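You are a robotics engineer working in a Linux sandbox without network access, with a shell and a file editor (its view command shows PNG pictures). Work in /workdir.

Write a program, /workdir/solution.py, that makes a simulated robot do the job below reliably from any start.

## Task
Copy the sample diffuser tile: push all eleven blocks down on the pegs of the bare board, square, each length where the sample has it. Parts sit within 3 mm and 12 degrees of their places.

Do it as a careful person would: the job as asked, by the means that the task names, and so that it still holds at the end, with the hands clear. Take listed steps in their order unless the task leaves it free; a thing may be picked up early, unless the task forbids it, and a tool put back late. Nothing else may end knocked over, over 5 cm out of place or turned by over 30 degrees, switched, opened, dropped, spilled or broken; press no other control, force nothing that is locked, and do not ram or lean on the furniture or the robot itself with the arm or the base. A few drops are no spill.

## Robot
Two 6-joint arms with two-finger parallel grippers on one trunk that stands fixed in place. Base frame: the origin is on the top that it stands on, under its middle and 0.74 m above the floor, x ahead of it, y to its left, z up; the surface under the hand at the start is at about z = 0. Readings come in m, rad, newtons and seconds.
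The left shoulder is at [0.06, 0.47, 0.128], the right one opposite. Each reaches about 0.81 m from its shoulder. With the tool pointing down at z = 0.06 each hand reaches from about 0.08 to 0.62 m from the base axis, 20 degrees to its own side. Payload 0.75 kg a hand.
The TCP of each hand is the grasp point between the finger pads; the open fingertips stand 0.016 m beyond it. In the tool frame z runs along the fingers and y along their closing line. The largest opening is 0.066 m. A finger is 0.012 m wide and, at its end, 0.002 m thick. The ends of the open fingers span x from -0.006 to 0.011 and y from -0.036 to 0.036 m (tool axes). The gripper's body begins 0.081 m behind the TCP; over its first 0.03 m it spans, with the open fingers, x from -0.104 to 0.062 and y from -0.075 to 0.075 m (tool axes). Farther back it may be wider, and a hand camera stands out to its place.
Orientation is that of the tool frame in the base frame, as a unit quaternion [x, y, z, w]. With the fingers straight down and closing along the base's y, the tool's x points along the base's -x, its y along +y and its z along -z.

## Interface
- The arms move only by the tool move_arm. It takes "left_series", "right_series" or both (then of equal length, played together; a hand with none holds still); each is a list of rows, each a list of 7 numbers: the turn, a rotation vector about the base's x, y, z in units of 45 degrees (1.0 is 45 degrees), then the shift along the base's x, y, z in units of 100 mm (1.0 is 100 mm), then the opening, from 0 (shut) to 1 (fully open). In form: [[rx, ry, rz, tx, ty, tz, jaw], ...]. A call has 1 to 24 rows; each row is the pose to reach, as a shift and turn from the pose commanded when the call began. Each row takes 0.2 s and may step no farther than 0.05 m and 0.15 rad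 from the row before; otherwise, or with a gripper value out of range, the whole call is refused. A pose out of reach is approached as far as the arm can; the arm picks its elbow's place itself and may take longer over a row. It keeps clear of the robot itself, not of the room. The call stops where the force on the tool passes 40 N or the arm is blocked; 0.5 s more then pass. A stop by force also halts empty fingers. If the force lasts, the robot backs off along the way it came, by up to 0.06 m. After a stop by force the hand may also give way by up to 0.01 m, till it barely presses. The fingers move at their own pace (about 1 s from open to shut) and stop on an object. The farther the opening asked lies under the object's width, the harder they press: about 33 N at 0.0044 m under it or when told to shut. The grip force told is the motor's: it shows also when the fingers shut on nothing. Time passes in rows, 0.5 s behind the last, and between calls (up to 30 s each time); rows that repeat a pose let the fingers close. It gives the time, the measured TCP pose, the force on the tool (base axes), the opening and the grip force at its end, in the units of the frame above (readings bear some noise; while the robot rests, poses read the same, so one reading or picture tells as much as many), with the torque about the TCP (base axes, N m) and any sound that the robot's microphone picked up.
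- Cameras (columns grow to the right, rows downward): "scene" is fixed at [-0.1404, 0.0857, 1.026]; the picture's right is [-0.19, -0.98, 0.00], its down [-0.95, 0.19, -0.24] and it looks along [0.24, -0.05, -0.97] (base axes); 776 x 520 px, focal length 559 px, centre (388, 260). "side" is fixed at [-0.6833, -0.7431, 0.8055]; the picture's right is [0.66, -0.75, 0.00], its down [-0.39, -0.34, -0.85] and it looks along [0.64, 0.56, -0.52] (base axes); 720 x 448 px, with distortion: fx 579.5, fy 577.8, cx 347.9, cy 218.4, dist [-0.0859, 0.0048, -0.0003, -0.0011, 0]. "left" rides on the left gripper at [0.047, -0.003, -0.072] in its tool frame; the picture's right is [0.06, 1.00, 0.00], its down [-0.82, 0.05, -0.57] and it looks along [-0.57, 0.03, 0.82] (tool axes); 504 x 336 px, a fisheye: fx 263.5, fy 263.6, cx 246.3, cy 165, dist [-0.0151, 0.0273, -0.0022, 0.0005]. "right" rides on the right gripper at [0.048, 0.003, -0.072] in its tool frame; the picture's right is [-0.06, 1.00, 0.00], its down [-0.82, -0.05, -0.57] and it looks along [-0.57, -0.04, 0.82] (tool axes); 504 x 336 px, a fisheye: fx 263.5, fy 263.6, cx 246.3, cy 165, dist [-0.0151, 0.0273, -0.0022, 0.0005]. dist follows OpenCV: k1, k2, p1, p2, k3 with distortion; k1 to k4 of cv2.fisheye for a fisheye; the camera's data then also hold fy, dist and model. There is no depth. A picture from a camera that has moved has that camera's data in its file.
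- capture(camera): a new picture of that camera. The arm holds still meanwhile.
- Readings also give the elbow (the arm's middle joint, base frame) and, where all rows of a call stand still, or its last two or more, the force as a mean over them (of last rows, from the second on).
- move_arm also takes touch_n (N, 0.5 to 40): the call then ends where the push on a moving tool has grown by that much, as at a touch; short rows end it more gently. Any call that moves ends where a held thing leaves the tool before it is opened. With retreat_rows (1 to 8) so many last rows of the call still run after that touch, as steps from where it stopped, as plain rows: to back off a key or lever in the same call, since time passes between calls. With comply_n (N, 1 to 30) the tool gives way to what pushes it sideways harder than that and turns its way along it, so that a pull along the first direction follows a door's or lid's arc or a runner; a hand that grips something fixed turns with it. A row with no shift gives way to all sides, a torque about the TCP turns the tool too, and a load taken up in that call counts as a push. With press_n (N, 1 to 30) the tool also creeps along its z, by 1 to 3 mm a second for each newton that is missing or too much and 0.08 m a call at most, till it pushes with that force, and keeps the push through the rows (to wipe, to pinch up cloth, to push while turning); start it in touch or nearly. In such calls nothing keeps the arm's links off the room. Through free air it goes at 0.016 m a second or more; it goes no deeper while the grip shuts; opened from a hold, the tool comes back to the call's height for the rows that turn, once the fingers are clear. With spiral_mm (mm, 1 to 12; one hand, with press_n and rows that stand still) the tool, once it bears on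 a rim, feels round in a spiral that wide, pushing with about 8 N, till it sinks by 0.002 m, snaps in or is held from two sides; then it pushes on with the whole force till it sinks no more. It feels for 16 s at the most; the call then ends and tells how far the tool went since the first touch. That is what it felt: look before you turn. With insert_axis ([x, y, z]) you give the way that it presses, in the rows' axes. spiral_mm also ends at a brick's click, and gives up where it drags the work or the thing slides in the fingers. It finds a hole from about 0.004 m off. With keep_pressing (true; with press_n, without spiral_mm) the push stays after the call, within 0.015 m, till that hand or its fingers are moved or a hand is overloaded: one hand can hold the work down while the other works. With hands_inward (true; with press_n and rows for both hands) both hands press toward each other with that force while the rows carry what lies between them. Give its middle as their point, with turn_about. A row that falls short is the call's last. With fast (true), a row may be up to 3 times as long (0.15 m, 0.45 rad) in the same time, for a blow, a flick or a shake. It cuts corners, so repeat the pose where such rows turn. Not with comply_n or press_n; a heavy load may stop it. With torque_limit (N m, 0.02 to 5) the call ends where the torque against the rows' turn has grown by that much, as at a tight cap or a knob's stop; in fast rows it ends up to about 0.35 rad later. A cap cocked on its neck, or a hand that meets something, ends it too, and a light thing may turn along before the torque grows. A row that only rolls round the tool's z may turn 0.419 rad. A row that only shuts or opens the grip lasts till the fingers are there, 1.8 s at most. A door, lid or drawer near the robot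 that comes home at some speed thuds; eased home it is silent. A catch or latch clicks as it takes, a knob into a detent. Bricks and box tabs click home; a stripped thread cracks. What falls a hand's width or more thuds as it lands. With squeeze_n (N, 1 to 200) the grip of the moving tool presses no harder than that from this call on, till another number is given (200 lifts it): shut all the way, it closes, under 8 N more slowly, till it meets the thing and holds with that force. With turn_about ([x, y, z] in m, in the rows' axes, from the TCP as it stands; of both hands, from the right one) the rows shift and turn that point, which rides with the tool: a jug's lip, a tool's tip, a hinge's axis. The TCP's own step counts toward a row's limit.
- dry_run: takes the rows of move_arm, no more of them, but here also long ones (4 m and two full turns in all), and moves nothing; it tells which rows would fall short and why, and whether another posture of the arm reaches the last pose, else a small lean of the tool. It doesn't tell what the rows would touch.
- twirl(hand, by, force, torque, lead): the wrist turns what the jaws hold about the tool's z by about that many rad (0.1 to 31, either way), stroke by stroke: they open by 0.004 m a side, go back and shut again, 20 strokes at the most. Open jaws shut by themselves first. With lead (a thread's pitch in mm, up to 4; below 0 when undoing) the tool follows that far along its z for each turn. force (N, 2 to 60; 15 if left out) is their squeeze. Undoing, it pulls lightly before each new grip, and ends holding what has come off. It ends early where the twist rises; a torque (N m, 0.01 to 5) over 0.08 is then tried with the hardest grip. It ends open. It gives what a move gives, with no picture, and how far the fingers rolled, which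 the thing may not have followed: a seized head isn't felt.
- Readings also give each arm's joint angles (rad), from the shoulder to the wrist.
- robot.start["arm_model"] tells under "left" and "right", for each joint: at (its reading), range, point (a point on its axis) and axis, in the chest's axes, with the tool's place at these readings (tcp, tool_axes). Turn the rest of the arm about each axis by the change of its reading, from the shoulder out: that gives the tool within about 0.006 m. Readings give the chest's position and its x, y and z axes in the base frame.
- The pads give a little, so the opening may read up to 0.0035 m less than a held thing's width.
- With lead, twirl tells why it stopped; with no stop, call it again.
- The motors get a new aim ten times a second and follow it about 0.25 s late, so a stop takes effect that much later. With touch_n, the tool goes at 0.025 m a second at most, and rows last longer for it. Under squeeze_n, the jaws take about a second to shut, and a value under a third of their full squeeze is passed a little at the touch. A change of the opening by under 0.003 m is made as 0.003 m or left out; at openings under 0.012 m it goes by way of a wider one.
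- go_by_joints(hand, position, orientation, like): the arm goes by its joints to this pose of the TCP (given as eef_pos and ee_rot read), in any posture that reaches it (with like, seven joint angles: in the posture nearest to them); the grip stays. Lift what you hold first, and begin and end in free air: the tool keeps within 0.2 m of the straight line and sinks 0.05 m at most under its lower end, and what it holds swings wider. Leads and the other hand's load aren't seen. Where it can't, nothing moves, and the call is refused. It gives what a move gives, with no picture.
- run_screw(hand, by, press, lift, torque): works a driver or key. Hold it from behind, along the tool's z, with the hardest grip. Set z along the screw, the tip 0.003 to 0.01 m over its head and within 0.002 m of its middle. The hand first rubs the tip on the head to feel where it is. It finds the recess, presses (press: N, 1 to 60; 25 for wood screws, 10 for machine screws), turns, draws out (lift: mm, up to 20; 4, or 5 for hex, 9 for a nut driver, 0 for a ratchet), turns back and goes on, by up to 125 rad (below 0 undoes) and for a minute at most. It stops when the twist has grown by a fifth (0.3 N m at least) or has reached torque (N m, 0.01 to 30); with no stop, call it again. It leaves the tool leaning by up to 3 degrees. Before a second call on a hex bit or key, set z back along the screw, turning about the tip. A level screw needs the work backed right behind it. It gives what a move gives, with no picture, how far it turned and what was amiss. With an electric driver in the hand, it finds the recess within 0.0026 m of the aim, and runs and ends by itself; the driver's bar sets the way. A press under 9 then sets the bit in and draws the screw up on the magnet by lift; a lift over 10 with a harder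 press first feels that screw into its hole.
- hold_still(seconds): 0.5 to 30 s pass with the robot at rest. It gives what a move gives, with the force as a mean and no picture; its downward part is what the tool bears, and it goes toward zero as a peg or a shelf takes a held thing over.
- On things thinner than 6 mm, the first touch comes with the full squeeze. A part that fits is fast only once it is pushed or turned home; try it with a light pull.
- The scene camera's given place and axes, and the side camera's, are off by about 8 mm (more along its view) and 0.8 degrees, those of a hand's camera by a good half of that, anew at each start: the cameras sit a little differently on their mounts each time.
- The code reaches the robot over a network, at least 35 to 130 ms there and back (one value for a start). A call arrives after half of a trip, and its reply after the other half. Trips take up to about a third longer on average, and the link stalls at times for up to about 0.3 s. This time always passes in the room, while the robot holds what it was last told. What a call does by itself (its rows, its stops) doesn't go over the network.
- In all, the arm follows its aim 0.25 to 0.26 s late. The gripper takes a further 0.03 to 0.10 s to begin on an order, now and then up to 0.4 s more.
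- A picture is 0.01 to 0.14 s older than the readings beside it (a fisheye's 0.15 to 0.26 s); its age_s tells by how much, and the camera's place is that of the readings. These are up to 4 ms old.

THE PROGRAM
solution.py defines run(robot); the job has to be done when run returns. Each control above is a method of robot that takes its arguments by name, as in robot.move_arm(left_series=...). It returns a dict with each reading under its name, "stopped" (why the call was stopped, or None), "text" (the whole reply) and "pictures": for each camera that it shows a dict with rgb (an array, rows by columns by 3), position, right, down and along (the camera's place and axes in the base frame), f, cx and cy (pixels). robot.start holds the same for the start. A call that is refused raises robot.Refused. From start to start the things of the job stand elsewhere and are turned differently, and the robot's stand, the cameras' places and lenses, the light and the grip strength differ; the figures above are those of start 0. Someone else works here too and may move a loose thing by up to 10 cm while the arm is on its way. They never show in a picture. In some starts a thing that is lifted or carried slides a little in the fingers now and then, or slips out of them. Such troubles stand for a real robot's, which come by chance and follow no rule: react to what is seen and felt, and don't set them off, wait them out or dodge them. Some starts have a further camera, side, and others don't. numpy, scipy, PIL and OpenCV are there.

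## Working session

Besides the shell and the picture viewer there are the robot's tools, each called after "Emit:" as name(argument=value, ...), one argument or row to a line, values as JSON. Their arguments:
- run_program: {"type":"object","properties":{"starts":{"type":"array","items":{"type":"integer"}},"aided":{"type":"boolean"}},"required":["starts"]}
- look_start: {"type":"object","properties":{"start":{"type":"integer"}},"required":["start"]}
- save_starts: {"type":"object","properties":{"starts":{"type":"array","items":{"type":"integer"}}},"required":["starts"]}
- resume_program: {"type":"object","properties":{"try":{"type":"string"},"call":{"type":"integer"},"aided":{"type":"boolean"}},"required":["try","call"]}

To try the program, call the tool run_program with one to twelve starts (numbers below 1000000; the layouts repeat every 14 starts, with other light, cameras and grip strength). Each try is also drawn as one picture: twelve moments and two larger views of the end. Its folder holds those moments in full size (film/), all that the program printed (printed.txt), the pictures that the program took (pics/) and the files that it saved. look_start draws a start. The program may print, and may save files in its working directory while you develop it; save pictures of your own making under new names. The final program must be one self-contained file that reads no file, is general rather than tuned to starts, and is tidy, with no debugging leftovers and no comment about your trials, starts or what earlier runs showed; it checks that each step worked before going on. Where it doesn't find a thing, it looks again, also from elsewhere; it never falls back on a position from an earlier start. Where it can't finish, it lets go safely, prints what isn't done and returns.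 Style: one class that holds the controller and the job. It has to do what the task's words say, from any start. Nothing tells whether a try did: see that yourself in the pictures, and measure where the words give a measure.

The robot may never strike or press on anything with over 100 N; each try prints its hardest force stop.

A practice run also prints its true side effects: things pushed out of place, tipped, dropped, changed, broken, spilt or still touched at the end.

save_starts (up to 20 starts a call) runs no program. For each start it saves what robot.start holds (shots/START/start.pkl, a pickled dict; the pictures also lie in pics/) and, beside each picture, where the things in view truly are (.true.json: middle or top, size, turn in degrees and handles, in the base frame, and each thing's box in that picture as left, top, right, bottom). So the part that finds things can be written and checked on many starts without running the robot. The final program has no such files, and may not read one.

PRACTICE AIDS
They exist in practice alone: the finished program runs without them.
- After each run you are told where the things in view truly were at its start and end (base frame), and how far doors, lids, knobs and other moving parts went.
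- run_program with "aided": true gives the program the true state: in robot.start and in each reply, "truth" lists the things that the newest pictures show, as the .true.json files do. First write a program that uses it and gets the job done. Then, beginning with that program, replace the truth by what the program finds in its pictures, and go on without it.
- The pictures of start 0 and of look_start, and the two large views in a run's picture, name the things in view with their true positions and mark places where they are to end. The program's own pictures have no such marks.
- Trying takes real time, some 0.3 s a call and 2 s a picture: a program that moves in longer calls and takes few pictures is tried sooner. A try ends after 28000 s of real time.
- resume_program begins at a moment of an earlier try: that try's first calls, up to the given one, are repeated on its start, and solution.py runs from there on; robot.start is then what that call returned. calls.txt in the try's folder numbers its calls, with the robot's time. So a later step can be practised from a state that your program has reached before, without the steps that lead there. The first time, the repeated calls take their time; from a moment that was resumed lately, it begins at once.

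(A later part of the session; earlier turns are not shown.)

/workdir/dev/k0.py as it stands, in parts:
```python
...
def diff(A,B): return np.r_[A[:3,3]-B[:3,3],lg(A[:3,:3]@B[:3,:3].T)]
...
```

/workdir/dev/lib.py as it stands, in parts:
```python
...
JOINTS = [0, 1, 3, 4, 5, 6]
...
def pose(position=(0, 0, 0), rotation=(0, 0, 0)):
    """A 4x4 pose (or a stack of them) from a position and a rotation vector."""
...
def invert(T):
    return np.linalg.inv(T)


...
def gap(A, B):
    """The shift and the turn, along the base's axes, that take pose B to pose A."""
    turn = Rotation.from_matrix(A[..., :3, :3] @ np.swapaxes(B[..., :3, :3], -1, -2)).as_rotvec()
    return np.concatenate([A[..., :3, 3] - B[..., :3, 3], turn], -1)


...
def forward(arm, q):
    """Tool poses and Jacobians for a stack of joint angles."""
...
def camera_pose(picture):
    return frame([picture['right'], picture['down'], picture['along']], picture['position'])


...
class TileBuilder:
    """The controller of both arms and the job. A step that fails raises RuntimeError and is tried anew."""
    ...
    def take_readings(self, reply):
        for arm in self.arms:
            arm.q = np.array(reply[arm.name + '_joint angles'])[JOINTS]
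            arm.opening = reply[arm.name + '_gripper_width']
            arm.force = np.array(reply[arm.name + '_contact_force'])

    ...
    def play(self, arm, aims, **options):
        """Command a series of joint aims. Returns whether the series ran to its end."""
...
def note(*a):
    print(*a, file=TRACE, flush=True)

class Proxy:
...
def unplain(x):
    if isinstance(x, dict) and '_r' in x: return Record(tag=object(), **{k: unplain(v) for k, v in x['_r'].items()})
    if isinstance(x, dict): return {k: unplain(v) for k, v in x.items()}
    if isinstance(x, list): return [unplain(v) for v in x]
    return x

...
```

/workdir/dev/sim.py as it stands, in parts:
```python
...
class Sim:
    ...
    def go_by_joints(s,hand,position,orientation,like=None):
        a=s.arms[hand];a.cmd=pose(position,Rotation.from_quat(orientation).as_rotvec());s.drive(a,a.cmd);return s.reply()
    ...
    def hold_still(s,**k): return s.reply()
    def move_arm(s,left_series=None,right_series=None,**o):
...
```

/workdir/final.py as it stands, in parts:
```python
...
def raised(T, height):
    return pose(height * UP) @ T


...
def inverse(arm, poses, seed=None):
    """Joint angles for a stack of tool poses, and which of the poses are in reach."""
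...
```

```bash
cd /workdir; tail -22 runs/014_start14/trace.txt | grep -v '^  File\|^    ' | cut -c1-200; cd dev; cat > t23.py <<'EOF'
from lib import *
import sys
print=builtins.print
D=pickle.load(open(f'../runs/{sys.argv[1]}/log.pkl','rb'));S=D['states']
a,b=int(sys.argv[2]),int(sys.argv[3]);k=int(sys.argv[4])
last=None
np.set_printoptions(precision=1,suppress=True,linewidth=220,formatter={'float':lambda x:'%6.1f'%x})
for n in sorted(S):
    if not a<=n<=b: continue
    arm=unplain(S[n])['arms'][k]
    if last is not None: print(n,'daim',(arm.aim-last.aim)*1e3,'dq',(arm.q-last.q)*1e3,'lag',(arm.aim-arm.q)*1e3,'c',arm.friction[:,0]*1e3)
    last=arm
EOF
python3 t23.py 014_start14 34 50 0;python3 t23.py 014_start14 83 109 0
```

```text
Refused: row 1 steps farther than a row can; nothing moved

36 daim [   0.0   20.0    0.0  -24.4  -21.7    5.0] dq [   0.0   17.0   -2.0  -21.0  -19.0    2.0] lag [  -4.6   -6.5  -18.7   -1.2    0.5    5.8] c [ -16.4   -5.6   36.7   -1.2  -25.1  -16.1]
38 daim [   0.0    2.3    0.0   -1.7    9.4    8.0] dq [   0.0    4.0   -4.0   -3.0    5.0   12.0] lag [  -4.6   -8.2  -14.7    0.1    4.9    1.8] c [ -16.4   -5.6   36.7   -1.2  -25.1  -16.1]
40 daim [   0.0  -34.6   56.0    4.9  -34.8   -5.7] dq [   0.0   -7.0   37.0    7.0  -26.0   -2.0] lag [  -4.6  -35.8    4.4   -1.9   -3.9   -1.9] c [ -16.4   -5.6   36.7   -1.2  -25.1  -16.1]
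42 daim [   0.0  -12.3    0.0   -5.9  -13.5    0.2] dq [   0.0  -16.0    5.0   -4.0  -17.0    0.0] lag [  -4.6  -32.2   -0.6   -3.8   -0.4   -1.8] c [ -16.4   -5.6   36.7   -1.2  -25.1  -16.1]
44 daim [   0.0   25.6    0.0    0.0    0.0   -0.7] dq [   0.0    2.0    0.0   -3.0    3.0   -1.0] lag [  -4.6   -8.5   -0.6   -0.8   -3.4   -1.5] c [ -16.4   -5.6   36.7   -1.2  -25.1  -16.1]
46 daim [   0.0   16.9    0.0    3.6  -11.7    0.2] dq [   0.0   10.0    4.0    0.0  -17.0    0.0] lag [  -4.6   -1.6   -4.6    2.8    1.9   -1.2] c [ -16.4   -5.6   36.7   -1.2  -25.1  -16.1]
48 daim [   0.0  -45.3    0.0   -0.7    7.6    0.0] dq [   0.0   -7.0    0.0    3.0   17.0   -2.0] lag [  -4.6  -39.9   -4.6   -0.9   -7.5    0.8] c [ -16.4   -5.6   36.7   -1.2  -25.1  -16.1]
50 daim [   0.0    0.0    0.0    0.0   -8.6    0.0] dq [   0.0   -1.0    0.0    0.0   -8.0    0.0] lag [  -4.6  -38.9   -4.6   -0.9   -8.2    0.8] c [ -16.4   -5.6   36.7   -1.2  -25.1  -16.1]
87 daim [ -34.2   25.6    0.0   40.1  -23.7  -42.7] dq [ -30.0   21.0    2.0   39.0  -27.0  -28.0] lag [  -3.0   -5.9    3.7    2.4   -0.7   -6.3] c [ -16.4   -5.6   36.7   -1.2  -25.1  -16.1]
89 daim [   0.0    5.0    0.0    4.6    8.7   -7.6] dq [   0.0    3.0   -2.0    2.0    6.0   -5.0] lag [  -3.0   -3.9    5.7    5.1    2.0   -8.9] c [ -16.4   -5.6   36.7   -1.2  -25.1  -16.1]
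91 daim [   0.0   -4.3    0.0    2.1   -2.7   -4.5] dq [  -1.0    2.0   -5.0    7.0   10.0   -9.0] lag [  -2.0  -10.3   10.7    0.2  -10.7   -4.4] c [ -16.4   -5.6   36.7   -1.2  -25.1  -16.1]
93 daim [   0.0    2.5    0.0    0.0    2.7   -3.4] dq [   0.0    0.0    0.0    0.0   -7.0    0.0] lag [  -2.0   -7.8   10.7    0.2   -1.0   -7.8] c [ -16.4   -5.6   36.7   -1.2  -25.1  -16.1]
95 daim [   0.0    0.3    0.0    0.0    1.2   -0.2] dq [   0.0    2.0    0.0    0.0    0.0    0.0] lag [  -2.0   -9.6   10.7    0.2    0.2   -7.9] c [ -16.4   -5.6   36.7   -1.2  -25.1  -16.1]
97 daim [   0.0   -1.1    0.0    0.0    0.1   -1.7] dq [   0.0    0.0    4.0    0.0   -2.0    0.0] lag [  -2.0  -10.7    6.7    0.2    2.3   -9.7] c [ -16.4   -5.6   36.7   -1.2  -25.1  -16.1]
99 daim [   0.0   -1.9    0.0    0.0   -2.0   -0.4] dq [   0.0    0.0    0.0    0.0    4.0    0.0] lag [  -2.0  -12.6    6.7    0.2   -3.6  -10.1] c [ -16.4   -5.6   36.7   -1.2  -25.1  -16.1]
101 daim [   0.0   -0.3    0.0    0.0    0.5   -0.1] dq [   0.0    0.0    0.0    0.0    0.0    0.0] lag [  -2.0  -12.9    6.7    0.2   -3.1  -10.3] c [ -16.4   -5.6   36.7   -1.2  -25.1  -16.1]
103 daim [   0.0   -1.0    0.0    0.0    0.1   -1.3] dq [   0.0    0.0    0.0    0.0    5.0    0.0] lag [  -2.0  -13.9    6.7    0.2   -8.1  -11.6] c [ -16.4   -5.6   36.7   -1.2  -25.1  -16.1]
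105 daim [   0.0   -0.8    0.0    0.0    0.8   -2.3] dq [   0.0    0.0    0.0    0.0  -10.0   -7.0] lag [  -2.0  -14.7    6.7    0.2    2.8   -6.9] c [ -16.4   -5.6   36.7   -1.2  -25.1  -16.1]
107 daim [   0.0   -1.5    0.0    0.0   -2.2    0.0] dq [   0.0    0.0    0.0    0.0    0.0    0.0] lag [  -2.0  -16.2    6.7    0.2    0.6   -6.9] c [ -16.4   -5.6   36.7   -1.2  -25.1  -16.1]
109 daim [   0.0   -1.4    0.0    0.0   -0.2   12.3] dq [   0.0    0.0   -4.0   -2.0    8.0    6.0] lag [  -2.0  -17.6   10.7    2.2   -7.6   -0.6] c [ -16.4   -5.6   36.7   -1.2  -25.1  -16.1]
```

```bash
cd /workdir/dev; cat > t24.py <<'EOF'
from lib import *
import sys
print=builtins.print
D=pickle.load(open(f'../runs/{sys.argv[1]}/log.pkl','rb'));S=D['states'];L=D['log']
a,b=int(sys.argv[2]),int(sys.argv[3]);k=int(sys.argv[4])
np.set_printoptions(precision=1,suppress=True,linewidth=220,formatter={'float':lambda x:'%6.1f'%x})
ns=sorted(S);q0=None
for n,n2 in zip(ns,ns[1:]):
    if not a<=n<=b: continue
    arm=unplain(S[n])['arms'][k];nxt=unplain(S[n2])['arms'][k]
    q,e=nxt.sightings[-1]
    if q0 is None: q0=arm.q;t0=q+e
    print(n,len(L[n-1][1][arm.name+'_series']),'aim',(arm.aim-q0)*1e3,'q',(arm.q-q0)*1e3,'cap-q',(q-arm.q)*1e3,'true',(q+e-t0)*1e3,L[n][2]['pictures'][arm.name]['age_s'],round(L[n-1][2]['clock'],1))
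print(L[103-1][2]['text'])
print(L[103-1][1])
EOF
python3 t24.py 014_start14 87 109 0;python3 t24.py 014_start14 168 190 1 | head -12
```

```text
87 3 aim [  -3.0   -5.9    3.7    2.4   -0.7   -6.3] q [   0.0    0.0    0.0    0.0    0.0    0.0] cap-q [   0.5   -5.7   16.1   -0.3   -6.5    2.1] true [   0.0    0.0    0.0    0.0    0.0    0.0] 0.226 112.8
89 2 aim [  -3.0   -0.9    3.7    7.1    8.0  -13.9] q [   0.0    3.0   -2.0    2.0    6.0   -5.0] cap-q [   0.7   -9.3   19.9   -2.1  -10.8    1.9] true [  -0.4    6.4   -2.3    0.5    8.4   -5.2] 0.215 114.0
91 2 aim [  -3.0   -5.3    3.7    9.2    5.3  -18.4] q [  -1.0    5.0   -7.0    9.0   16.0  -14.0] cap-q [   1.2   -8.5   17.3   -1.8  -10.3    2.3] true [  -0.2    8.3   -7.6    6.8   17.3  -12.8] 0.224 115.3
93 2 aim [  -3.0   -2.8    3.7    9.2    8.0  -21.8] q [  -1.0    5.0   -7.0    9.0    9.0  -14.0] cap-q [   1.6   -8.3   16.7   -2.1   -9.4    2.6] true [  -0.3    9.0   -9.1    7.2   12.4  -13.2] 0.232 116.6
95 2 aim [  -3.0   -2.6    3.7    9.2    9.2  -21.9] q [  -1.0    7.0   -7.0    9.0    9.0  -14.0] cap-q [   1.5  -10.4   17.6   -2.1   -9.7    2.6] true [  -0.2    8.7   -7.8    6.5   11.4  -13.1] 0.241 117.9
97 2 aim [  -3.0   -3.7    3.7    9.2    9.3  -23.7] q [  -1.0    7.0   -3.0    9.0    7.0  -14.0] cap-q [   1.1   -9.5   16.5   -1.5   -8.4    1.9] true [  -0.4    9.1   -4.3    6.7   10.4  -13.2] 0.239 119.2
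99 2 aim [  -3.0   -5.6    3.7    9.2    7.4  -24.1] q [  -1.0    7.0   -3.0    9.0   11.0  -14.0] cap-q [   1.1   -8.7   14.7   -1.2   -7.9    2.0] true [  -0.6    9.7   -5.2    7.0   14.5  -13.3] 0.218 120.4
101 2 aim [  -3.0   -5.9    3.7    9.2    7.9  -24.3] q [  -1.0    7.0   -3.0    9.0   11.0  -14.0] cap-q [   1.1   -8.9   14.7   -1.2   -7.9    2.0] true [  -0.6    9.7   -5.4    6.9   14.4  -13.3] 0.24 121.7
103 2 aim [  -3.0   -6.9    3.7    9.2    7.9  -25.6] q [  -1.0    7.0   -3.0    9.0   16.0  -14.0] cap-q [   1.1   -9.0   14.6   -1.9   -8.2    2.1] true [  -0.9    9.9   -6.0    7.2   17.5  -13.2] 0.239 122.9
105 2 aim [  -3.0   -7.7    3.7    9.2    8.8  -27.9] q [  -1.0    7.0   -3.0    9.0    6.0  -21.0] cap-q [   0.9   -9.6   16.3   -1.2   -9.9    3.1] true [  -0.5    8.8   -3.8    6.1    7.2  -18.7] 0.227 124.2
107 2 aim [  -3.0   -9.2    3.7    9.2    6.6  -27.9] q [  -1.0    7.0   -3.0    9.0    6.0  -21.0] cap-q [   0.8   -9.8   17.0   -1.2  -10.0    2.9] true [  -0.6    8.3   -2.6    6.2    6.8  -19.2] 0.226 125.5
109 2 aim [  -3.0  -10.6    3.7    9.2    6.4  -15.6] q [  -1.0    7.0   -7.0    7.0   14.0  -15.0] cap-q [   0.5   -9.7   16.8   -0.9   -8.5    1.6] true [  -0.9    8.8   -7.4    4.8   17.7  -14.4] 0.215 126.7
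clock: 122.9
left_eef_pos: [0.1544, -0.0863, 0.0573]
left_ee_rot: [0.541, 0.841, 0.002, 0.019]
left_contact_force: [-0.5, 4.3, -0.9]
left_moment: [-0.03, -0.01, -0.01]
left_gripper_width: 0.0354
left_grip_force: 33.3
left_joint angles: [1.414, 0.831, 0.0, 0.84, -0.031, 1.452, 0.272]
left_elbow: [0.1009, 0.2119, 0.2861]
right_eef_pos: [0.2404, -0.4566, 0.2519]
right_ee_rot: [0.008, 0.999, 0.038, 0.023]
right_contact_force: [-0.3, 0.3, -0.2]
right_moment: [-0.01, 0.01, 0.0]
right_gripper_width: 0.066
right_grip_force: 0.0
right_joint angles: [-0.01, -0.618, 0.0, 2.042, 0.077, 1.674, 0.012]
right_elbow: [-0.065, -0.4689, 0.4069]
left joints allow a turn about the tool's z of: [3.316, -2.793]
chest position: [-0.0002, -0.0, 0.1281]
chest axes: [[1.0, 0.0, 0.0], [0.0, 1.0, 0.0], [0.0, 0.0, 1.0]]
{'left_series': [[-0.00107433221941591, -0.0002298454412625515, -0.0017031464481767576, 8.030499897948573e-05, -0.0005056131308187051, 0.0054352054164497066, 0.0], [-0.00107433221941591, -0.0002298454412625515, -0.0017031464481767576, 8.030499897948573e-05, -0.0005056131308187051, 0.0054352054164497066, 0.0]]}
168 17 aim [  -8.6   -7.8  -55.6   11.9   38.5   -3.1] q [   0.0    0.0    0.0    0.0    0.0    0.0] cap-q [   0.3   -4.7    8.1    1.4   -0.7   -0.8] true [   0.0    0.0    0.0    0.0    0.0    0.0] 0.234 198.1
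170 3 aim [   7.4   33.1  -55.6   11.9    1.8   10.4] q [  12.0   47.0   -9.0    3.0  -32.0   12.0] cap-q [  -0.4   -4.0    6.0    1.5   -0.9   -1.4] true [  11.4   47.5  -15.4    2.1  -28.9   12.6] 0.228 199.6
172 2 aim [   7.4   38.3  -55.6   25.7   15.7   -9.6] q [  12.0   48.0  -11.0   17.0  -23.0   -3.0] cap-q [   0.0   -5.3    8.5    0.8   -2.2   -1.4] true [  11.5   49.6  -15.4   16.3  -20.7   -1.8] 0.241 200.8
174 2 aim [   7.4   36.7  -55.6   17.7   15.3    2.5] q [  12.0   48.0  -11.0   10.0  -21.0   -3.0] cap-q [   0.2   -3.4    8.2    2.2   -2.7   -2.0] true [  11.7   51.0  -15.5   11.1  -18.4   -3.4] 0.239 202.1
176 2 aim [   7.4   36.7   -6.7   17.5  -28.6    6.4] q [  12.0   55.0   17.0   12.0  -56.0    0.0] cap-q [   0.3   -5.7   10.2    0.5   -2.6   -1.3] true [  12.7   57.1   11.9    9.1  -50.6    1.2] 0.228 203.4
178 2 aim [   7.4   53.8   -6.7   16.8  -35.0   11.4] q [  14.0   71.0   23.0    7.0  -67.0   11.0] cap-q [  -1.6   -5.4    7.9    0.6   -1.3   -1.2] true [  13.2   74.1   13.5    3.0  -57.7   12.3] 0.216 204.6
180 2 aim [   7.4   53.8   -6.7   20.8  -41.7   11.4] q [  14.0   75.0   23.0   10.0  -67.0   11.0] cap-q [  -1.4   -5.2    6.5    0.7   -0.1   -1.3] true [  13.6   78.9   12.2    5.8  -56.4   12.9] 0.225 205.9
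182 2 aim [   7.4   30.2   -6.7   17.5  -42.1   11.4] q [  14.0   75.0   21.0    9.0  -68.0   11.0] cap-q [  -0.8   -5.2    9.1    1.3   -3.0   -0.4] true [  13.8   79.3   11.5    5.7  -58.8   13.4] 0.224 207.2
184 2 aim [   7.4   23.1   -6.7   17.2  -44.1   11.4] q [  14.0   71.0   21.0    9.0  -67.0   12.0] cap-q [  -1.0   -5.1    9.3    0.2   -1.3   -1.8] true [  13.8   75.1   12.3    4.5  -57.2   13.5] 0.232 208.5
186 2 aim [   7.4   23.1   -6.7   17.2  -46.6   11.4] q [  14.0   69.0   21.0   10.0  -74.0   12.0] cap-q [  -1.6   -4.0    7.3    1.1   -0.8   -2.7] true [  13.5   73.4   12.2    7.3  -65.0   12.5] 0.217 209.8
188 2 aim [   7.4   23.1   -6.7   16.6  -38.5   11.4] q [  14.0   69.0   21.0    9.0  -65.0   12.0] cap-q [  -0.5   -3.9    6.2    1.2   -2.0   -1.3] true [  13.9   72.9   11.6    6.1  -56.8   13.1] 0.239 211.0
190 2 aim [   7.4   23.1   18.6   16.5  -80.7   11.4] q [  14.0   62.0   47.0    9.0 -107.0   14.0] cap-q [  -1.1   -3.5    6.2    0.0   -1.2   -0.9] true [  13.6   66.0   39.2    5.5  -99.6   14.9] 0.221 212.3
```

```bash
cd /workdir/dev; cat > t25.py <<'EOF'
from lib import *
import sys
print=builtins.print
D=pickle.load(open(f'../runs/{sys.argv[1]}/log.pkl','rb'));L=D['log'];arms=unplain(D['end'])['arms']
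for a in arms:
    R=[(i,r) for i,(n,k,r) in enumerate(L) if 'left_eef_pos' in r]
    q=np.array([np.array(r[a.name+'_joint angles'])[JOINTS] for i,r in R])
    T=np.array([pose(r[a.name+'_eef_pos'],Rotation.from_quat(r[a.name+'_ee_rot']).as_rotvec()) for i,r in R])
    g=gap(T,forward(a,q)[0])*U
    print(g[0],g.mean(0),g.std(0),np.abs(g).max(0))
    M=np.array([gap(invert(t)@camera_pose(L[i+1][2]['pictures'][a.name]),a.told_mount)*U for (i,r),t in zip(R,T) if i+1<len(L) and L[i+1][0]=='capture' and a.name in L[i+1][2]['pictures']])
    print('  mount',M.mean(0),M.std(0))
print(L[0][2]['chest position'],L[0][2]['chest axes'],L[100][2]['chest position'])
EOF
python3 t25.py 014_start14
cat > g2.py <<'EOF'
def run(robot):
    D = pickle.load(open('/workdir/runs/014_start14/log.pkl', 'rb'))
    r = Proxy(robot); j = TileBuilder.__new__(TileBuilder); vars(j).update(unplain(D['states'][101])); j.robot = r
    a = j.arms[0]; a0 = a.aim.copy(); q0 = a.q.copy(); out = []
    def go(tag, aim, n=2):
        j.play(a, np.array([aim] * n)); rep = r.log[-1][2]
        out.append((tag, a.aim - a0, a.q - q0, rep['left_eef_pos']))
        note(tag, ' '.join('%5.1f' % x for x in (a.aim - a0) * 1e3), '|', ' '.join('%3.0f' % x for x in (a.q - q0) * 1e3), '|', np.array(rep['left_eef_pos']) * 1e3)
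    for i in range(8): go('hold', a.aim)
    for i in range(4):
        j.take_readings(r.hold_still(seconds=1)); note('still', (a.q - q0) * 1e3)
    for k in (4, 2, 1):
        st = {4: 2, 2: -3, 1: -3}[k]
        for d in [1] * 7 + [-1] * 10 + [1] * 3:
            aim = a.aim.copy(); aim[k] += d * st * 1e-3 * (-1 if k == 1 else 1) * (-1 if k == 1 else 1); go('j%d' % k, aim)
    pickle.dump(out, open('out.pkl', 'wb'))
EOF
cd ..; cat final.py dev/dbg.py dev/dbg2.py dev/g2.py > solution.py
```

```text
[ 0.1  -0.34  0.22 -0.01 -0.07 -0.08] [ 0.2   0.03 -0.1   0.   -0.02  0.01] [0.27 0.22 0.34 0.07 0.06 0.06] [0.86 0.66 1.01 0.16 0.17 0.17]
  mount [ 1.68 -0.52 -0.09 -0.03 -0.07 -0.01] [0.33 0.49 0.26 0.05 0.07 0.05]
[ 0.78  0.02 -0.45 -0.02  0.06 -0.14] [ 0.34  0.03 -0.06 -0.01 -0.03 -0.01] [0.26 0.2  0.25 0.04 0.08 0.07] [0.87 0.58 0.83 0.17 0.15 0.16]
  mount [ 0.89  0.52 -0.19 -0.05  0.02  0.01] [0.42 0.48 0.14 0.07 0.05 0.05]
[-0.0002, -0.0, 0.1281] [[1.0, -0.0004, 0.0], [0.0004, 1.0, 0.0], [0.0, 0.0, 1.0]] [-0.0002, -0.0, 0.1281]
```

Emit:
resume_program(
  try="014_start14",
  call=100,
)

```text
start 14: the program ran to its end; ended at 198 s after 72 calls; force stops 0; side effects: df block is still touched; picture: runs/015_start14/film.png
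truly, at the start (base frame, m): pegged diffuser board middle [0.162, -0.006, 0.015], turned -65.0 degrees; medium diffuser block middle [0.02, 0.186, 0.028], turned -102.0 degrees; short diffuser block middle [0.089, -0.236, 0.015], turned -75.0 degrees; long diffuser block middle [0.25, -0.155, 0.04], turned -76.0 degrees; short diffuser block middle [0.128, 0.216, 0.015], turned -99.0 degrees; short diffuser block middle [0.175, -0.326, 0.015], turned -75.0 degrees; extra long diffuser block middle [0.026, 0.094, 0.053], turned -103.0 degrees; long diffuser block middle [0.211, 0.199, 0.04], turned -89.0 degrees; long diffuser block middle [0.003, -0.237, 0.04], turned -72.0 degrees; short diffuser block middle [0.238, 0.269, 0.015], turned -118.0 degrees; extra long diffuser block middle [0.111, -0.159, 0.053], turned -73.0 degrees; medium diffuser block middle [0.206, -0.226, 0.028], turned -109.0 degrees; sample diffuser tile middle [0.391, -0.04, 0.062], turned -83.0 degrees; sample sign middle [0.441, -0.312, 0.107], turned -100.0 degrees; offcuts carton middle [0.5, 0.408, 0.06], turned -86.0 degrees
truly, at the end (base frame, m): pegged diffuser board middle [0.166, -0.008, 0.015], turned -64.0 degrees; medium diffuser block middle [0.02, 0.186, 0.028], turned -102.0 degrees; short diffuser block middle [0.089, -0.236, 0.015], turned -75.0 degrees; long diffuser block middle [0.25, -0.155, 0.04], turned -76.0 degrees; short diffuser block middle [0.192, 0.026, 0.033], turned -65.0 degrees; short diffuser block middle [0.175, -0.326, 0.015], turned -75.0 degrees; extra long diffuser block middle [0.026, 0.094, 0.053], turned -103.0 degrees; long diffuser block middle [0.211, 0.199, 0.04], turned -89.0 degrees; long diffuser block middle [0.003, -0.237, 0.04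], turned -72.0 degrees; short diffuser block middle [0.158, -0.078, 0.053], turned -65.0 degrees; extra long diffuser block middle [0.111, -0.159, 0.053], turned -73.0 degrees; medium diffuser block middle [0.206, -0.226, 0.028], turned -109.0 degrees; sample diffuser tile middle [0.391, -0.04, 0.062], turned -83.0 degrees; sample sign middle [0.441, -0.312, 0.107], turned -100.0 degrees
```

```bash
cd /workdir; cut -c1-110 runs/015_start14/trace.txt
```

```text
hold   0.0   0.0   0.0   0.0   0.0   0.0 |   0   0   0   0   0   0 | [154.5 -87.2  57.3]
hold   0.0   0.0   0.0   0.0   0.0   0.0 |   0   0   0   0   0   0 | [154.6 -87.3  57.4]
hold   0.0   0.0   0.0   0.0   0.0   0.0 |   0   0   0   0   0   0 | [154.6 -87.3  57.4]
hold   0.0   0.0   0.0   0.0   0.0   0.0 |   0   0  -2   0   0   0 | [154.7 -87.3  57.4]
hold   0.0   0.0   0.0   0.0   0.0   0.0 |   0   0  -2   0   0   0 | [154.7 -87.4  57.4]
hold   0.0   0.0   0.0   0.0   0.0   0.0 |   0   0  -2   0   0   0 | [154.8 -87.4  57.4]
hold   0.0   0.0   0.0   0.0   0.0   0.0 |   0   0  -2   0   2   0 | [154.8 -87.4  57.4]
hold   0.0   0.0   0.0   0.0   0.0   0.0 |   0   0  -2   0   2   0 | [154.8 -87.4  57.5]
still [ 0.  0. -2.  0.  2. -1.]
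still [ 0.  0. -2.  0.  2. -1.]
still [ 0.  0. -2.  0.  2. -1.]
still [ 0.  0. -4.  0.  2. -1.]
j4   0.0   0.0   0.0   0.0   2.0   0.0 |  -2   0  -4   0   2  -1 | [155.2 -87.4  57.3]
j4   0.0   0.0   0.0   0.0   4.0   0.0 |  -2   0  -2   0   0  -1 | [155.2 -87.5  57. ]
j4   0.0   0.0   0.0   0.0   6.0   0.0 |  -2   0   5   0   2  -5 | [155.  -85.6  55.1]
j4   0.0   0.0   0.0   0.0   8.0   0.0 |  -2   0   5  -2   2  -5 | [155.1 -85.5  55.2]
j4   0.0   0.0   0.0   0.0  10.0   0.0 |  -2   0   5  -4   9  -5 | [155.3 -84.1  55.3]
j4   0.0   0.0   0.0   0.0  12.0   0.0 |  -2   0   5  -4   9  -5 | [155.3 -84.1  55.4]
j4   0.0   0.0   0.0   0.0  14.0   0.0 |  -2   0   5  -4   9  -5 | [155.3 -84.2  55.5]
j4   0.0   0.0   0.0   0.0  12.0   0.0 |  -2   0   5  -4   9  -5 | [155.3 -84.2  55.6]
j4   0.0   0.0   0.0   0.0  10.0   0.0 |  -2   0   1  -4  16  -5 | [155.1 -83.8  56.6]
j4   0.0   0.0   0.0   0.0   8.0   0.0 |  -2   0   1  -4  10  -5 | [155.3 -84.8  56.6]
j4   0.0   0.0   0.0   0.0   6.0   0.0 |  -2   0   0  -4  10  -5 | [155.3 -84.9  56.7]
j4   0.0   0.0   0.0   0.0   4.0   0.0 |  -2   0   0  -4   5  -5 | [155.5 -85.7  56.8]
j4   0.0   0.0   0.0   0.0   2.0   0.0 |  -2   0   0  -4   5  -5 | [155.5 -85.7  56.8]
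j4   0.0   0.0   0.0   0.0   0.0   0.0 |  -2   0   0  -4   3  -5 | [155.6 -85.9  56.9]
j4   0.0   0.0   0.0   0.0  -2.0   0.0 |  -2   0   0  -4  -2  -5 | [155.9 -87.6  57.2]
j4   0.0   0.0   0.0   0.0  -4.0   0.0 |  -2   0   0  -4  -4  -5 | [155.9 -87.9  57.2]
j4   0.0   0.0   0.0   0.0  -6.0   0.0 |  -2   0   0  -4  -2  -5 | [155.9 -87.6  57.2]
j4   0.0   0.0   0.0   0.0  -4.0   0.0 |  -2   0   0  -4  -2  -5 | [155.9 -87.7  57.2]
j4   0.0   0.0   0.0   0.0  -2.0   0.0 |  -2   0   0  -4  -2  -5 | [155.9 -87.7  57.3]
j4   0.0   0.0   0.0   0.0   0.0   0.0 |  -2   0   1  -4  -5  -5 | [155.9 -87.9  56.8]
j2   0.0   0.0  -3.0   0.0   0.0   0.0 |  -2   0   1  -4  -2  -5 | [155.8 -87.2  56.8]
j2   0.0   0.0  -6.0   0.0   0.0   0.0 |  -2   0  -2  -4   3  -5 | [155.7 -86.8  57.6]
j2   0.0   0.0  -9.0   0.0   0.0   0.0 |  -2   0  -4  -4   3  -5 | [155.7 -87.   57.9]
j2   0.0   0.0 -12.0   0.0   0.0   0.0 |  -2   0  -9  -4   7  -5 | [156.  -87.5  59.6]
j2   0.0   0.0 -15.0   0.0   0.0   0.0 |  -2   0 -20  -4   5  -5 | [156.3 -90.2  62.8]
j2   0.0   0.0 -18.0   0.0   0.0   0.0 |  -2   0 -20  -4   5  -5 | [156.3 -90.4  62.9]
j2   0.0   0.0 -21.0   0.0   0.0   0.0 |  -2   0 -20  -4  -2  -5 | [156.7 -92.   62.7]
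j2   0.0   0.0 -18.0   0.0   0.0   0.0 |  -2   0 -20  -4  -2  -5 | [156.7 -91.9  62.7]
j2   0.0   0.0 -15.0   0.0   0.0   0.0 |  -2   0 -21  -4  10  -5 | [156.3 -89.8  63.1]
j2   0.0   0.0 -12.0   0.0   0.0   0.0 |  -2   0 -23  -4   9  -5 | [156.4 -90.3  63.3]
j2   0.0   0.0  -9.0   0.0   0.0   0.0 |  -2   0 -20  -4   2  -5 | [156.4 -91.2  62.8]
j2   0.0   0.0  -6.0   0.0   0.0   0.0 |  -2   0 -20  -4   5  -5 | [156.5 -90.6  62.6]
j2   0.0   0.0  -3.0   0.0   0.0   0.0 |  -2   0 -18  -4   3  -5 | [156.3 -89.9  61.6]
j2   0.0   0.0   0.0   0.0   0.0   0.0 |  -2   0  -9  -4   2  -5 | [156.1 -88.5  59.1]
j2   0.0   0.0   3.0   0.0   0.0   0.0 |  -2   0  -4  -4  -2  -5 | [156.2 -88.   57.7]
j2   0.0   0.0   6.0   0.0   0.0   0.0 |  -2   0  -2  -4   5  -5 | [155.9 -86.6  57.4]
j2   0.0   0.0   9.0   0.0   0.0   0.0 |  -2   0   5  -4  -2  -5 | [155.6 -86.2  55.2]
j2   0.0   0.0   6.0   0.0   0.0   0.0 |  -2   0   3  -4   7  -5 | [155.6 -84.7  55.9]
j2   0.0   0.0   3.0   0.0   0.0   0.0 |  -2   0   3  -4   2  -5 | [155.7 -86.   55.7]
j2   0.0   0.0   0.0   0.0   0.0   0.0 |  -2   0  -4  -4   9  -5 | [155.7 -86.   57.8]
j1   0.0  -3.0   0.0   0.0   0.0   0.0 |  -2   0  -6  -4   2  -5 | [156.  -87.4  58.1]
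j1   0.0  -6.0   0.0   0.0   0.0   0.0 |  -2   0  -6  -4   7  -5 | [155.8 -86.8  58.1]
j1   0.0  -9.0   0.0   0.0   0.0   0.0 |  -2   0  -6  -4   7  -5 | [155.8 -86.7  58.3]
j1   0.0 -12.0   0.0   0.0   0.0   0.0 |  -2   0  -6  -4   2  -5 | [156.3 -87.8  58.3]
j1   0.0 -15.0   0.0   0.0   0.0   0.0 |  -2   0  -6  -4   5  -5 | [156.  -87.1  58.7]
j1   0.0 -18.0   0.0   0.0   0.0   0.0 |  -2   0  -6  -6   9  -5 | [156.1 -86.6  59. ]
j1   0.0 -21.0   0.0   0.0   0.0   0.0 |  -2   0  -6  -6   9  -5 | [156.  -86.6  59.1]
j1   0.0 -18.0   0.0   0.0   0.0   0.0 |  -2  -2  -7  -6   7  -5 | [156.1 -87.1  59.4]
j1   0.0 -15.0   0.0   0.0   0.0   0.0 |  -2  -2  -2  -6  -2  -5 | [156.3 -88.   58.8]
j1   0.0 -12.0   0.0   0.0   0.0   0.0 |  -2  -2  -2  -6  -4  -5 | [156.3 -88.1  58.8]
j1   0.0  -9.0   0.0   0.0   0.0   0.0 |  -2  -2  -2  -2   2  -5 | [155.4 -87.2  58.7]
j1   0.0  -6.0   0.0   0.0   0.0   0.0 |  -2  -2  -2  -2   0  -5 | [155.5 -87.6  58.8]
j1   0.0  -3.0   0.0   0.0   0.0   0.0 |  -2  -2   3  -2  -7  -5 | [155.6 -87.9  57.6]
j1   0.0   0.0   0.0   0.0   0.0   0.0 |  -2  -4   3  -4  -5  -5 | [156.  -87.4  57.6]
j1   0.0   3.0   0.0   0.0   0.0   0.0 |  -2  -2   1  -4   7  -5 | [155.8 -85.3  57.7]
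j1   0.0   6.0   0.0   0.0   0.0   0.0 |  -2  -2   1  -4   5  -5 | [155.9 -85.8  57.7]
j1   0.0   9.0   0.0   0.0   0.0   0.0 |  -2  -2   1  -4  -4  -5 | [155.8 -87.3  57.6]
j1   0.0   6.0   0.0   0.0   0.0   0.0 |  -2  -2   1  -4   0  -5 | [156.  -86.7  57.4]
j1   0.0   3.0   0.0   0.0   0.0   0.0 |  -2  -2  -4  -4   9  -5 | [155.9 -86.1  58.6]
j1   0.0   0.0   0.0   0.0   0.0   0.0 |  -2  -2  -6  -4  -2  -5 | [156.2 -88.7  58.8]
```

```bash
cd /workdir/dev; cat > g2.py <<'EOF'
def run(robot):
    D = pickle.load(open('/workdir/runs/014_start14/log.pkl', 'rb'))
    r = Proxy(robot); j = TileBuilder.__new__(TileBuilder); vars(j).update(unplain(D['states'][101])); j.robot = r
    a = j.arms[0]; q0 = a.q.copy(); out = {}
    def series(tag, f, n=14):
        R = []
        for i in range(n):
            rep = f((-1) ** i); j.take_readings(rep)
            R.append(np.r_[(a.q - q0) * 1e3, np.array(rep['left_eef_pos']) * 1e3, rep['left_contact_force'], rep['clock']])
        R = np.array(R); out[tag] = R
        note(tag.ljust(14), 'std', R[2:, :12].std(0).round(1), 'dt', np.diff(R[:, 12]).mean().round(2)); note('     q5', R[:, 4].round().astype(int), 'Fy', R[:, 10].round().astype(int))
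    z = [0] * 7
    row = lambda e, k=3: [e if i == k else 0 for i in range(7)]
    series('1e-7', lambda s: r.move_arm(left_series=[row(s * 1e-7)]))
    series('1e-4', lambda s: r.move_arm(left_series=[row(s * 1e-4)]))
    series('1e-3', lambda s: r.move_arm(left_series=[row(s * 1e-3)]))
    series('1e-3 x2', lambda s: r.move_arm(left_series=[row(s * 1e-3)] * 2))
    series('1e-3 x6', lambda s: r.move_arm(left_series=[row(s * 1e-3)] * 6))
    series('out-back', lambda s: r.move_arm(left_series=[row(s * 1e-3), z, z]))
    series('rot 1e-3', lambda s: r.move_arm(left_series=[row(s * 1e-3, 2)] * 2))
    series('fast', lambda s: r.move_arm(left_series=[row(s * 1e-3)] * 2, fast=True))
    series('touch', lambda s: r.move_arm(left_series=[row(s * 1e-3)] * 2, touch_n=30))
    series('1e-2 x2', lambda s: r.move_arm(left_series=[row(s * 1e-2)] * 2))
    rep = r.log[-1][2]; p = np.array(rep['left_eef_pos']) + (0, 0, .003); o = rep['left_ee_rot']; like = rep['left_joint angles']
    series('joints', lambda s: r.go_by_joints(hand='left', position=(p + (s * 1e-4, 0, 0)).tolist(), orientation=o, like=like))
    pickle.dump(out, open('out.pkl', 'wb'))
EOF
cd ..; cat final.py dev/dbg.py dev/dbg2.py dev/g2.py > solution.py
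```

```text
(no output)
```

Emit:
resume_program(
  try="014_start14",
  call=100,
)

```text
start 14: the program ran to its end; ended at 282 s after 154 calls; force stops 0; side effects: df block is still touched; picture: runs/016_start14/film.png
truly, at the start (base frame, m): pegged diffuser board middle [0.162, -0.006, 0.015], turned -65.0 degrees; medium diffuser block middle [0.02, 0.186, 0.028], turned -102.0 degrees; short diffuser block middle [0.089, -0.236, 0.015], turned -75.0 degrees; long diffuser block middle [0.25, -0.155, 0.04], turned -76.0 degrees; short diffuser block middle [0.128, 0.216, 0.015], turned -99.0 degrees; short diffuser block middle [0.175, -0.326, 0.015], turned -75.0 degrees; extra long diffuser block middle [0.026, 0.094, 0.053], turned -103.0 degrees; long diffuser block middle [0.211, 0.199, 0.04], turned -89.0 degrees; long diffuser block middle [0.003, -0.237, 0.04], turned -72.0 degrees; short diffuser block middle [0.238, 0.269, 0.015], turned -118.0 degrees; extra long diffuser block middle [0.111, -0.159, 0.053], turned -73.0 degrees; medium diffuser block middle [0.206, -0.226, 0.028], turned -109.0 degrees; sample diffuser tile middle [0.391, -0.04, 0.062], turned -83.0 degrees; sample sign middle [0.441, -0.312, 0.107], turned -100.0 degrees; offcuts carton middle [0.5, 0.408, 0.06], turned -86.0 degrees
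truly, at the end (base frame, m): pegged diffuser board middle [0.166, -0.008, 0.015], turned -64.0 degrees; medium diffuser block middle [0.02, 0.186, 0.028], turned -102.0 degrees; short diffuser block middle [0.089, -0.236, 0.015], turned -75.0 degrees; long diffuser block middle [0.25, -0.155, 0.04], turned -76.0 degrees; short diffuser block middle [0.192, 0.026, 0.033], turned -65.0 degrees; short diffuser block middle [0.175, -0.326, 0.015], turned -75.0 degrees; extra long diffuser block middle [0.026, 0.094, 0.053], turned -103.0 degrees; long diffuser block middle [0.211, 0.199, 0.04], turned -89.0 degrees; long diffuser block middle [0.003, -0.237, 0.04], turned -72.0 degrees; short diffuser block middle [0.158, -0.074, 0.045], turned -64.0 degrees; extra long diffuser block middle [0.111, -0.159, 0.053], turned -73.0 degrees; medium diffuser block middle [0.206, -0.226, 0.028], turned -109.0 degrees; sample diffuser tile middle [0.391, -0.04, 0.062], turned -83.0 degrees; sample sign middle [0.441, -0.312, 0.107], turned -100.0 degrees
```

```bash
cd /workdir; cut -c1-170 runs/016_start14/trace.txt
```

```text
1e-7           std [0.  0.  0.6 0.  1.  0.4 0.1 0.1 0.  0.5 0.6 0.6] dt 0.82
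     q5 [0 0 0 0 0 0 0 2 2 2 2 2 2 2] Fy [2 1 2 2 3 2 2 1 2 1 1 1 1 2]
1e-4           std [0.6 1.  0.6 0.  0.  0.  0.1 0.  0.1 0.6 0.3 0.4] dt 0.82
     q5 [2 2 2 2 2 2 2 2 2 2 2 2 2 2] Fy [1 1 1 0 1 2 1 1 1 1 1 1 0 1]
1e-3           std [0.  0.  1.  0.  0.  0.  0.1 0.  0.1 0.6 0.4 0.5] dt 0.82
     q5 [2 2 3 3 3 3 3 3 3 3 3 3 3 3] Fy [1 0 1 2 1 2 1 1 1 0 1 2 2 1]
1e-3 x2        std [0.  0.  0.5 0.  0.8 0.9 0.1 0.1 0.2 0.4 1.2 0.5] dt 1.02
     q5 [5 5 5 5 5 5 5 5 5 5 5 5 5 2] Fy [ 2  1  1  2  1  0  2  0 -1  0  1  0  0 -3]
1e-3 x6        std [1.  0.  1.  0.  1.1 0.  0.  0.2 0.1 0.6 1.1 0.4] dt 1.84
     q5 [2 2 2 2 2 2 3 3 3 3 3 5 5 5] Fy [-1 -2 -2 -1 -2  0  0  0 -1  0  0  2  2  0]
out-back       std [0.  0.  1.2 0.  1.3 0.  0.  0.1 0.3 0.6 1.5 0.5] dt 1.24
     q5 [5 5 5 5 5 3 3 2 2 2 2 2 2 2] Fy [ 1  1  2 -4  0 -2 -2 -3 -3 -2 -1 -1 -2  0]
rot 1e-3       std [0.  0.  0.8 0.  0.6 0.  0.  0.1 0.2 0.5 0.9 0.5] dt 1.02
     q5 [2 3 3 5 5 5 5 5 5 5 5 5 5 5] Fy [-1  2  1  2  2  2  2  2  1  0  1  0  1  0]
fast           std [0.  0.  0.7 0.  0.7 0.  0.  0.1 0.1 0.4 1.1 0.2] dt 1.02
     q5 [5 5 2 2 2 2 2 2 2 2 0 0 2 2] Fy [ 0  0 -3 -4 -1 -1 -1  1 -2 -2 -2  0 -1  0]
touch          std [0.  0.9 0.6 0.  1.2 0.  0.1 0.3 0.1 0.4 1.2 0.5] dt 1.03
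     q5 [2 2 2 2 2 2 2 3 5 5 5 3 3 3] Fy [-1 -1 -1 -2 -2 -1 -3  2 -1 -1 -1 -1  0 -1]
1e-2 x2        std [0.  1.  0.6 0.  0.8 0.  0.1 0.1 0.1 0.8 1.8 0.4] dt 1.02
     q5 [5 5 5 5 5 5 5 5 5 3 7 5 5 5] Fy [ 4  2  3  0  0  0  1  0  3 -2  4  0 -2 -1]
joints         std [0.  0.9 0.  0.  0.  0.  0.1 0.1 0.4 0.6 0.5 0.6] dt 0.82
     q5 [12 12 12 12 12 12 12 12 12 12 12 12 12 12] Fy [2 2 2 2 2 2 2 1 2 2 2 2 2 1]
```

```bash
cd /workdir/dev; cat > g2.py <<'EOF'
def run(robot):
    D = pickle.load(open('/workdir/runs/014_start14/log.pkl', 'rb'))
    r = Proxy(robot); j = TileBuilder.__new__(TileBuilder); vars(j).update(unplain(D['states'][101])); j.robot = r
    a = j.arms[0]; j.play(a, inverse(a, raised(forward(a, a.aim[None])[0], 0.02), a.aim)[0]); a0 = a.aim.copy(); q0 = a.q.copy()
    def gbj(aim):
        T = forward(a, aim[None])[0][0]; a.aim = aim
        j.take_readings(r.go_by_joints(hand='left', position=T[:3, 3].tolist(), like=np.insert(aim, 2, 0).tolist(), orientation=Rotation.from_matrix(T[:3, :3]).as_quat().tolist()))
    def series(tag, f, k, st, ds):
        R = []
        for d in ds:
            aim = a.aim.copy(); aim[k] += d * st * 1e-3; f(aim); rep = r.log[-1][2]
            R.append(np.r_[(a.aim - a0)[k] * 1e3, (a.q - q0) * 1e3, rep['left_contact_force'], np.array(rep['left_eef_pos']) * 1e3])
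        R = np.array(R); note(tag)
        for name, c in (('aim', 0), ('q2', 2), ('q3', 3), ('q5', 5), ('Fy', 8)): note('  ', name.ljust(3), ' '.join('%3.0f' % x for x in R[:, c]))
        note('   y  ', ' '.join('%3.0f' % x for x in 10 * (R[:, 11] - R[0, 11])))
    ds = [1] * 6 + [-1] * 12 + [1] * 6
    series('joints j5', gbj, 4, 2, ds); series('joints j2', gbj, 1, 4, ds); series('joints j3', gbj, 2, 3, ds)
    series('rows j5', lambda aim: j.play(a, np.array([aim] * 2)), 4, 2, ds)
    series('rows j2', lambda aim: j.play(a, np.array([aim] * 2)), 1, 4, ds)
    series('rows j2 alt', lambda aim: j.play(a, np.array([aim] * 2)), 1, 4, [1, -1] * 10)
    series('rows j2 slow', lambda aim: j.play(a, np.linspace(a.aim, aim, 13)[1:]), 1, 4, [1, -1] * 10)
    series('rows j2 held', lambda aim: j.play(a, np.array([aim] * 10)), 1, 4, [1, -1] * 10)
EOF
cd ..; cat final.py dev/dbg.py dev/dbg2.py dev/g2.py > solution.py
```

```text
(no output)
```

Emit:
resume_program(
  try="014_start14",
  call=100,
)

```text
start 14: the program ran to its end; ended at 366 s after 181 calls; force stops 0; side effects: df block is still touched; picture: runs/017_start14/film.png
truly, at the start (base frame, m): pegged diffuser board middle [0.162, -0.006, 0.015], turned -65.0 degrees; medium diffuser block middle [0.02, 0.186, 0.028], turned -102.0 degrees; short diffuser block middle [0.089, -0.236, 0.015], turned -75.0 degrees; long diffuser block middle [0.25, -0.155, 0.04], turned -76.0 degrees; short diffuser block middle [0.128, 0.216, 0.015], turned -99.0 degrees; short diffuser block middle [0.175, -0.326, 0.015], turned -75.0 degrees; extra long diffuser block middle [0.026, 0.094, 0.053], turned -103.0 degrees; long diffuser block middle [0.211, 0.199, 0.04], turned -89.0 degrees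; long diffuser block middle [0.003, -0.237, 0.04], turned -72.0 degrees; short diffuser block middle [0.238, 0.269, 0.015], turned -118.0 degrees; extra long diffuser block middle [0.111, -0.159, 0.053], turned -73.0 degrees; medium diffuser block middle [0.206, -0.226, 0.028], turned -109.0 degrees; sample diffuser tile middle [0.391, -0.04, 0.062], turned -83.0 degrees; sample sign middle [0.441, -0.312, 0.107], turned -100.0 degrees; offcuts carton middle [0.5, 0.408, 0.06], turned -86.0 degrees
truly, at the end (base frame, m): pegged diffuser board middle [0.166, -0.008, 0.015], turned -64.0 degrees; medium diffuser block middle [0.02, 0.186, 0.028], turned -102.0 degrees; short diffuser block middle [0.089, -0.236, 0.015], turned -75.0 degrees; long diffuser block middle [0.25, -0.155, 0.04], turned -76.0 degrees; short diffuser block middle [0.192, 0.026, 0.033], turned -65.0 degrees; short diffuser block middle [0.175, -0.326, 0.015], turned -75.0 degrees; extra long diffuser block middle [0.026, 0.094, 0.053], turned -103.0 degrees; long diffuser block middle [0.211, 0.199, 0.04], turned -89.0 degrees; long diffuser block middle [0.003, -0.237, 0.04], turned -72.0 degrees; short diffuser block middle [0.157, -0.073, 0.061], turned -65.0 degrees; extra long diffuser block middle [0.111, -0.159, 0.053], turned -73.0 degrees; medium diffuser block middle [0.206, -0.226, 0.028], turned -109.0 degrees; sample diffuser tile middle [0.391, -0.04, 0.062], turned -83.0 degrees; sample sign middle [0.441, -0.312, 0.107], turned -100.0 degrees
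```

```bash
cd /workdir; cut -c1-170 runs/017_start14/trace.txt
```

```text
joints j5
   aim   2   4   6   8  10  12  10   8   6   4   2   0  -2  -4  -6  -8 -10 -12 -10  -8  -6  -4  -2   0
   q2    0   0   0   0   0   0   0   0   0   0   0   0   0   0   0   0   0   0   0   0   0   0   0   0
   q3    5   9  16  16  16  17  19  19  19  17  14  12  12  12  12  17  17  17  17  17  17  17  16  16
   q5    0  -4   3   5   5  -2   0   0   2   3   7  -4  -2  -2 -11 -17 -17 -14 -14 -14 -17  -4  -2  -2
   Fy   -3  -4   3   2   0  -4  -0   0   4   3   6  -0   3   2  -2  -1  -0   3   3   0  -4   4   5  -1
   y     0   5  31  34  34  28  29  29  37  36  33  14  15  15  -4  -2  -2   2   1   1  -6  21  21  18
joints j2
   aim   4   8  12  16  20  24  20  16  12   8   4   0  -4  -8 -12 -16 -20 -24 -20 -16 -12  -8  -4   0
   q2    0   0   2   7   9  14  14  14  14  14  14  14  14  14   9   7   3  -4  -4  -5  -5  -5  -5  -5
   q3   19  14  14  19  19  19  17  10  10  10  10  10  10   7   9   9   9  10  12  14  19  17  17  17
   q5  -12  -5  -5  -5 -11  -4  -2   5  -4   2  -2   0   2   7  -2   0   0  -2  -5  -7 -12   0  -5  -5
   Fy   -3  -0   2   5  -1   4   6   6  -2   1  -2  -3  -1  -1  -5  -4  -5  -3  -6  -4  -5   4  -0   2
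   y     0   6   4  20  10  24  28  25   7  17  13  15  16  21   1   3   4   0  -4  -1  -2  21  10   8
joints j3
   aim   3   6   9  12  15  18  15  12   9   6   3   0  -3  -6  -9 -12 -15 -18 -15 -12  -9  -6  -3   0
   q2   -5  -5  -5  -5  -5  -5  -5  -5  -5  -2  -2  -2  -2   0   0   0   0   0   0   0   0   0   0   0
   q3   17  17  21  24  30  30  31  26  26  16  14  14   9   7   7   3   3  -5   2   2   2   9   9   9
   q5   -7  -4  -7  -7  -9  -9  -5   2   2   7  -4  -2   5  -5  -4   2  -4  -4 -11   2  -2  -9   0  -4
   Fy   -1  -0  -2  -2  -2  -2   0   6   5   5  -1   1   6  -1   1   5   2  -1  -4   5   0  -4   1  -3
   y     0   7   5  12  19  22  30  36  31  23  -2   1   4 -21 -18 -13 -25 -43 -40 -18 -26 -24  -6 -15
rows j5
   aim   2   4   6   8  10  12  10   8   6   4   2   0  -2  -4  -6  -8 -10 -12 -10  -8  -6  -4  -2   0
   q2    0   0   0   0   0   0   0   0   0   0   0   0   0   0   0   0   0   0   0   0   0   0   0   0
   q3    9   9   9  10  10  10  10  10  10  10  17  17  17  10  10  10  10  10  10  10  17  17  24  24
   q5   -5   0   0   0   5   5   5   5   7   7  -2  -4  -5   2   2 -11 -11 -11 -11 -11 -16 -16 -17  -9
   Fy   -3  -1  -2  -2  -0  -1  -1  -1   2   2   2   0  -0   6   5  -2  -1   1  -0  -1  -4  -3  -2   1
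   y     0   9  10  11  20  21  21  22  25  25  26  21  16  14  13 -11 -11  -8  -8  -8  -4  -3   8  22
rows j2
   aim   4   8  12  16  20  24  20  16  12   8   4   0  -4  -8 -12 -16 -20 -24 -20 -16 -12  -8  -4   0
   q2    0   0   7   9  10  12  12  14  14  14  14  12  12  10   9   3   2  -5  -5  -5  -5  -5  -5  -5
   q3   23  23  14  12  16  16  16  14  14  14  12  12   7   9   9   7   7   7   9   3   3  16  12  12
   q5   -4  -7   3  -4  -5  -4   0   3  -4   0   3   0   9  -4   2  -2   5   0  -7   9   2 -11   3  -2
   Fy    3   2   6   1   3   3   4   5  -1   2   4  -2   2  -6  -1  -5   1  -4  -6   2  -2  -4   5   1
   y     0  -7  -1 -19 -11  -9  -2   3 -10  -4  -1 -10  -2 -28 -18 -28 -16 -30 -38 -20 -35 -35 -14 -23
rows j2 alt
   aim   4   0   4   0   4   0   4   0   4   0   4   0   4   0   4   0   4   0   4   0
   q2   -5  -2  -2  -2  -2  -2  -2  -2  -2  -2   0   0   0   0   0   0   0   0   0   2
   q3   12  10   9   9   9   9   9   9  14  14  14  14  14  10  10   9   7   7   7   7
   q5   -4   7   0   5   3   5  -2   2  -5   3  -2   2  -2   7   0   3   2   7   3   7
   Fy   -1   6   1   5   3   3  -2   2  -1   5   0   2   2   5   2   4   2   6   0   4
   y     0  14   2  11   6   8  -7   2  -1  15   7  14   7  17   6  11  -1  15   4  11
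rows j2 slow
   aim   4   0   4   0   4   0   4   0   4   0   4   0   4   0   4   0   4   0   4   0
   q2    2   2   2   2   2   3   3   3   3   2   2   2   2   2   2   2   2   2   0   0
   q3    9   7   7   7  10   9   9  10  19  19  19  19  21  23  23  16  17  21  21  17
   q5   -4   7   0   3  -4   3   0  -2 -12  -5  -9  -9 -14  -7 -11   0 -11  -9 -11  -5
   Fy   -4   5  -2   2  -3   2   0   0  -4   3   0  -3  -3   2  -0   4  -0  -1  -0  -2
   y     0  19   1   8   3  12   9   8   4  18  11  11   7  25  13  20   3  17  15  14
rows j2 held
   aim   4   0   4   0   4   0   4   0   4   0   4   0   4   0   4   0   4   0   4   0
   q2    0   0   0   0   0   0   0   0   0   0   0   0   0   0   0   0   0   0   0   0
   q3   26  26  26  24  24  23  23  23  21  19  21  19  26  21  19  19  19  19  19  17
   q5  -17 -11 -14  -5 -12  -9 -14  -5 -11  -5 -11  -7  -4   0  -5  -2  -9  -4  -7  -5
   Fy   -3   1  -1   4   0   1  -2   4   2   3  -1   1   5   3  -0   2  -2   3   0   1
   y     0  14   9  20   7  11   3  16   7  12   3   8  29  22   9  18   2  11   7  10
```

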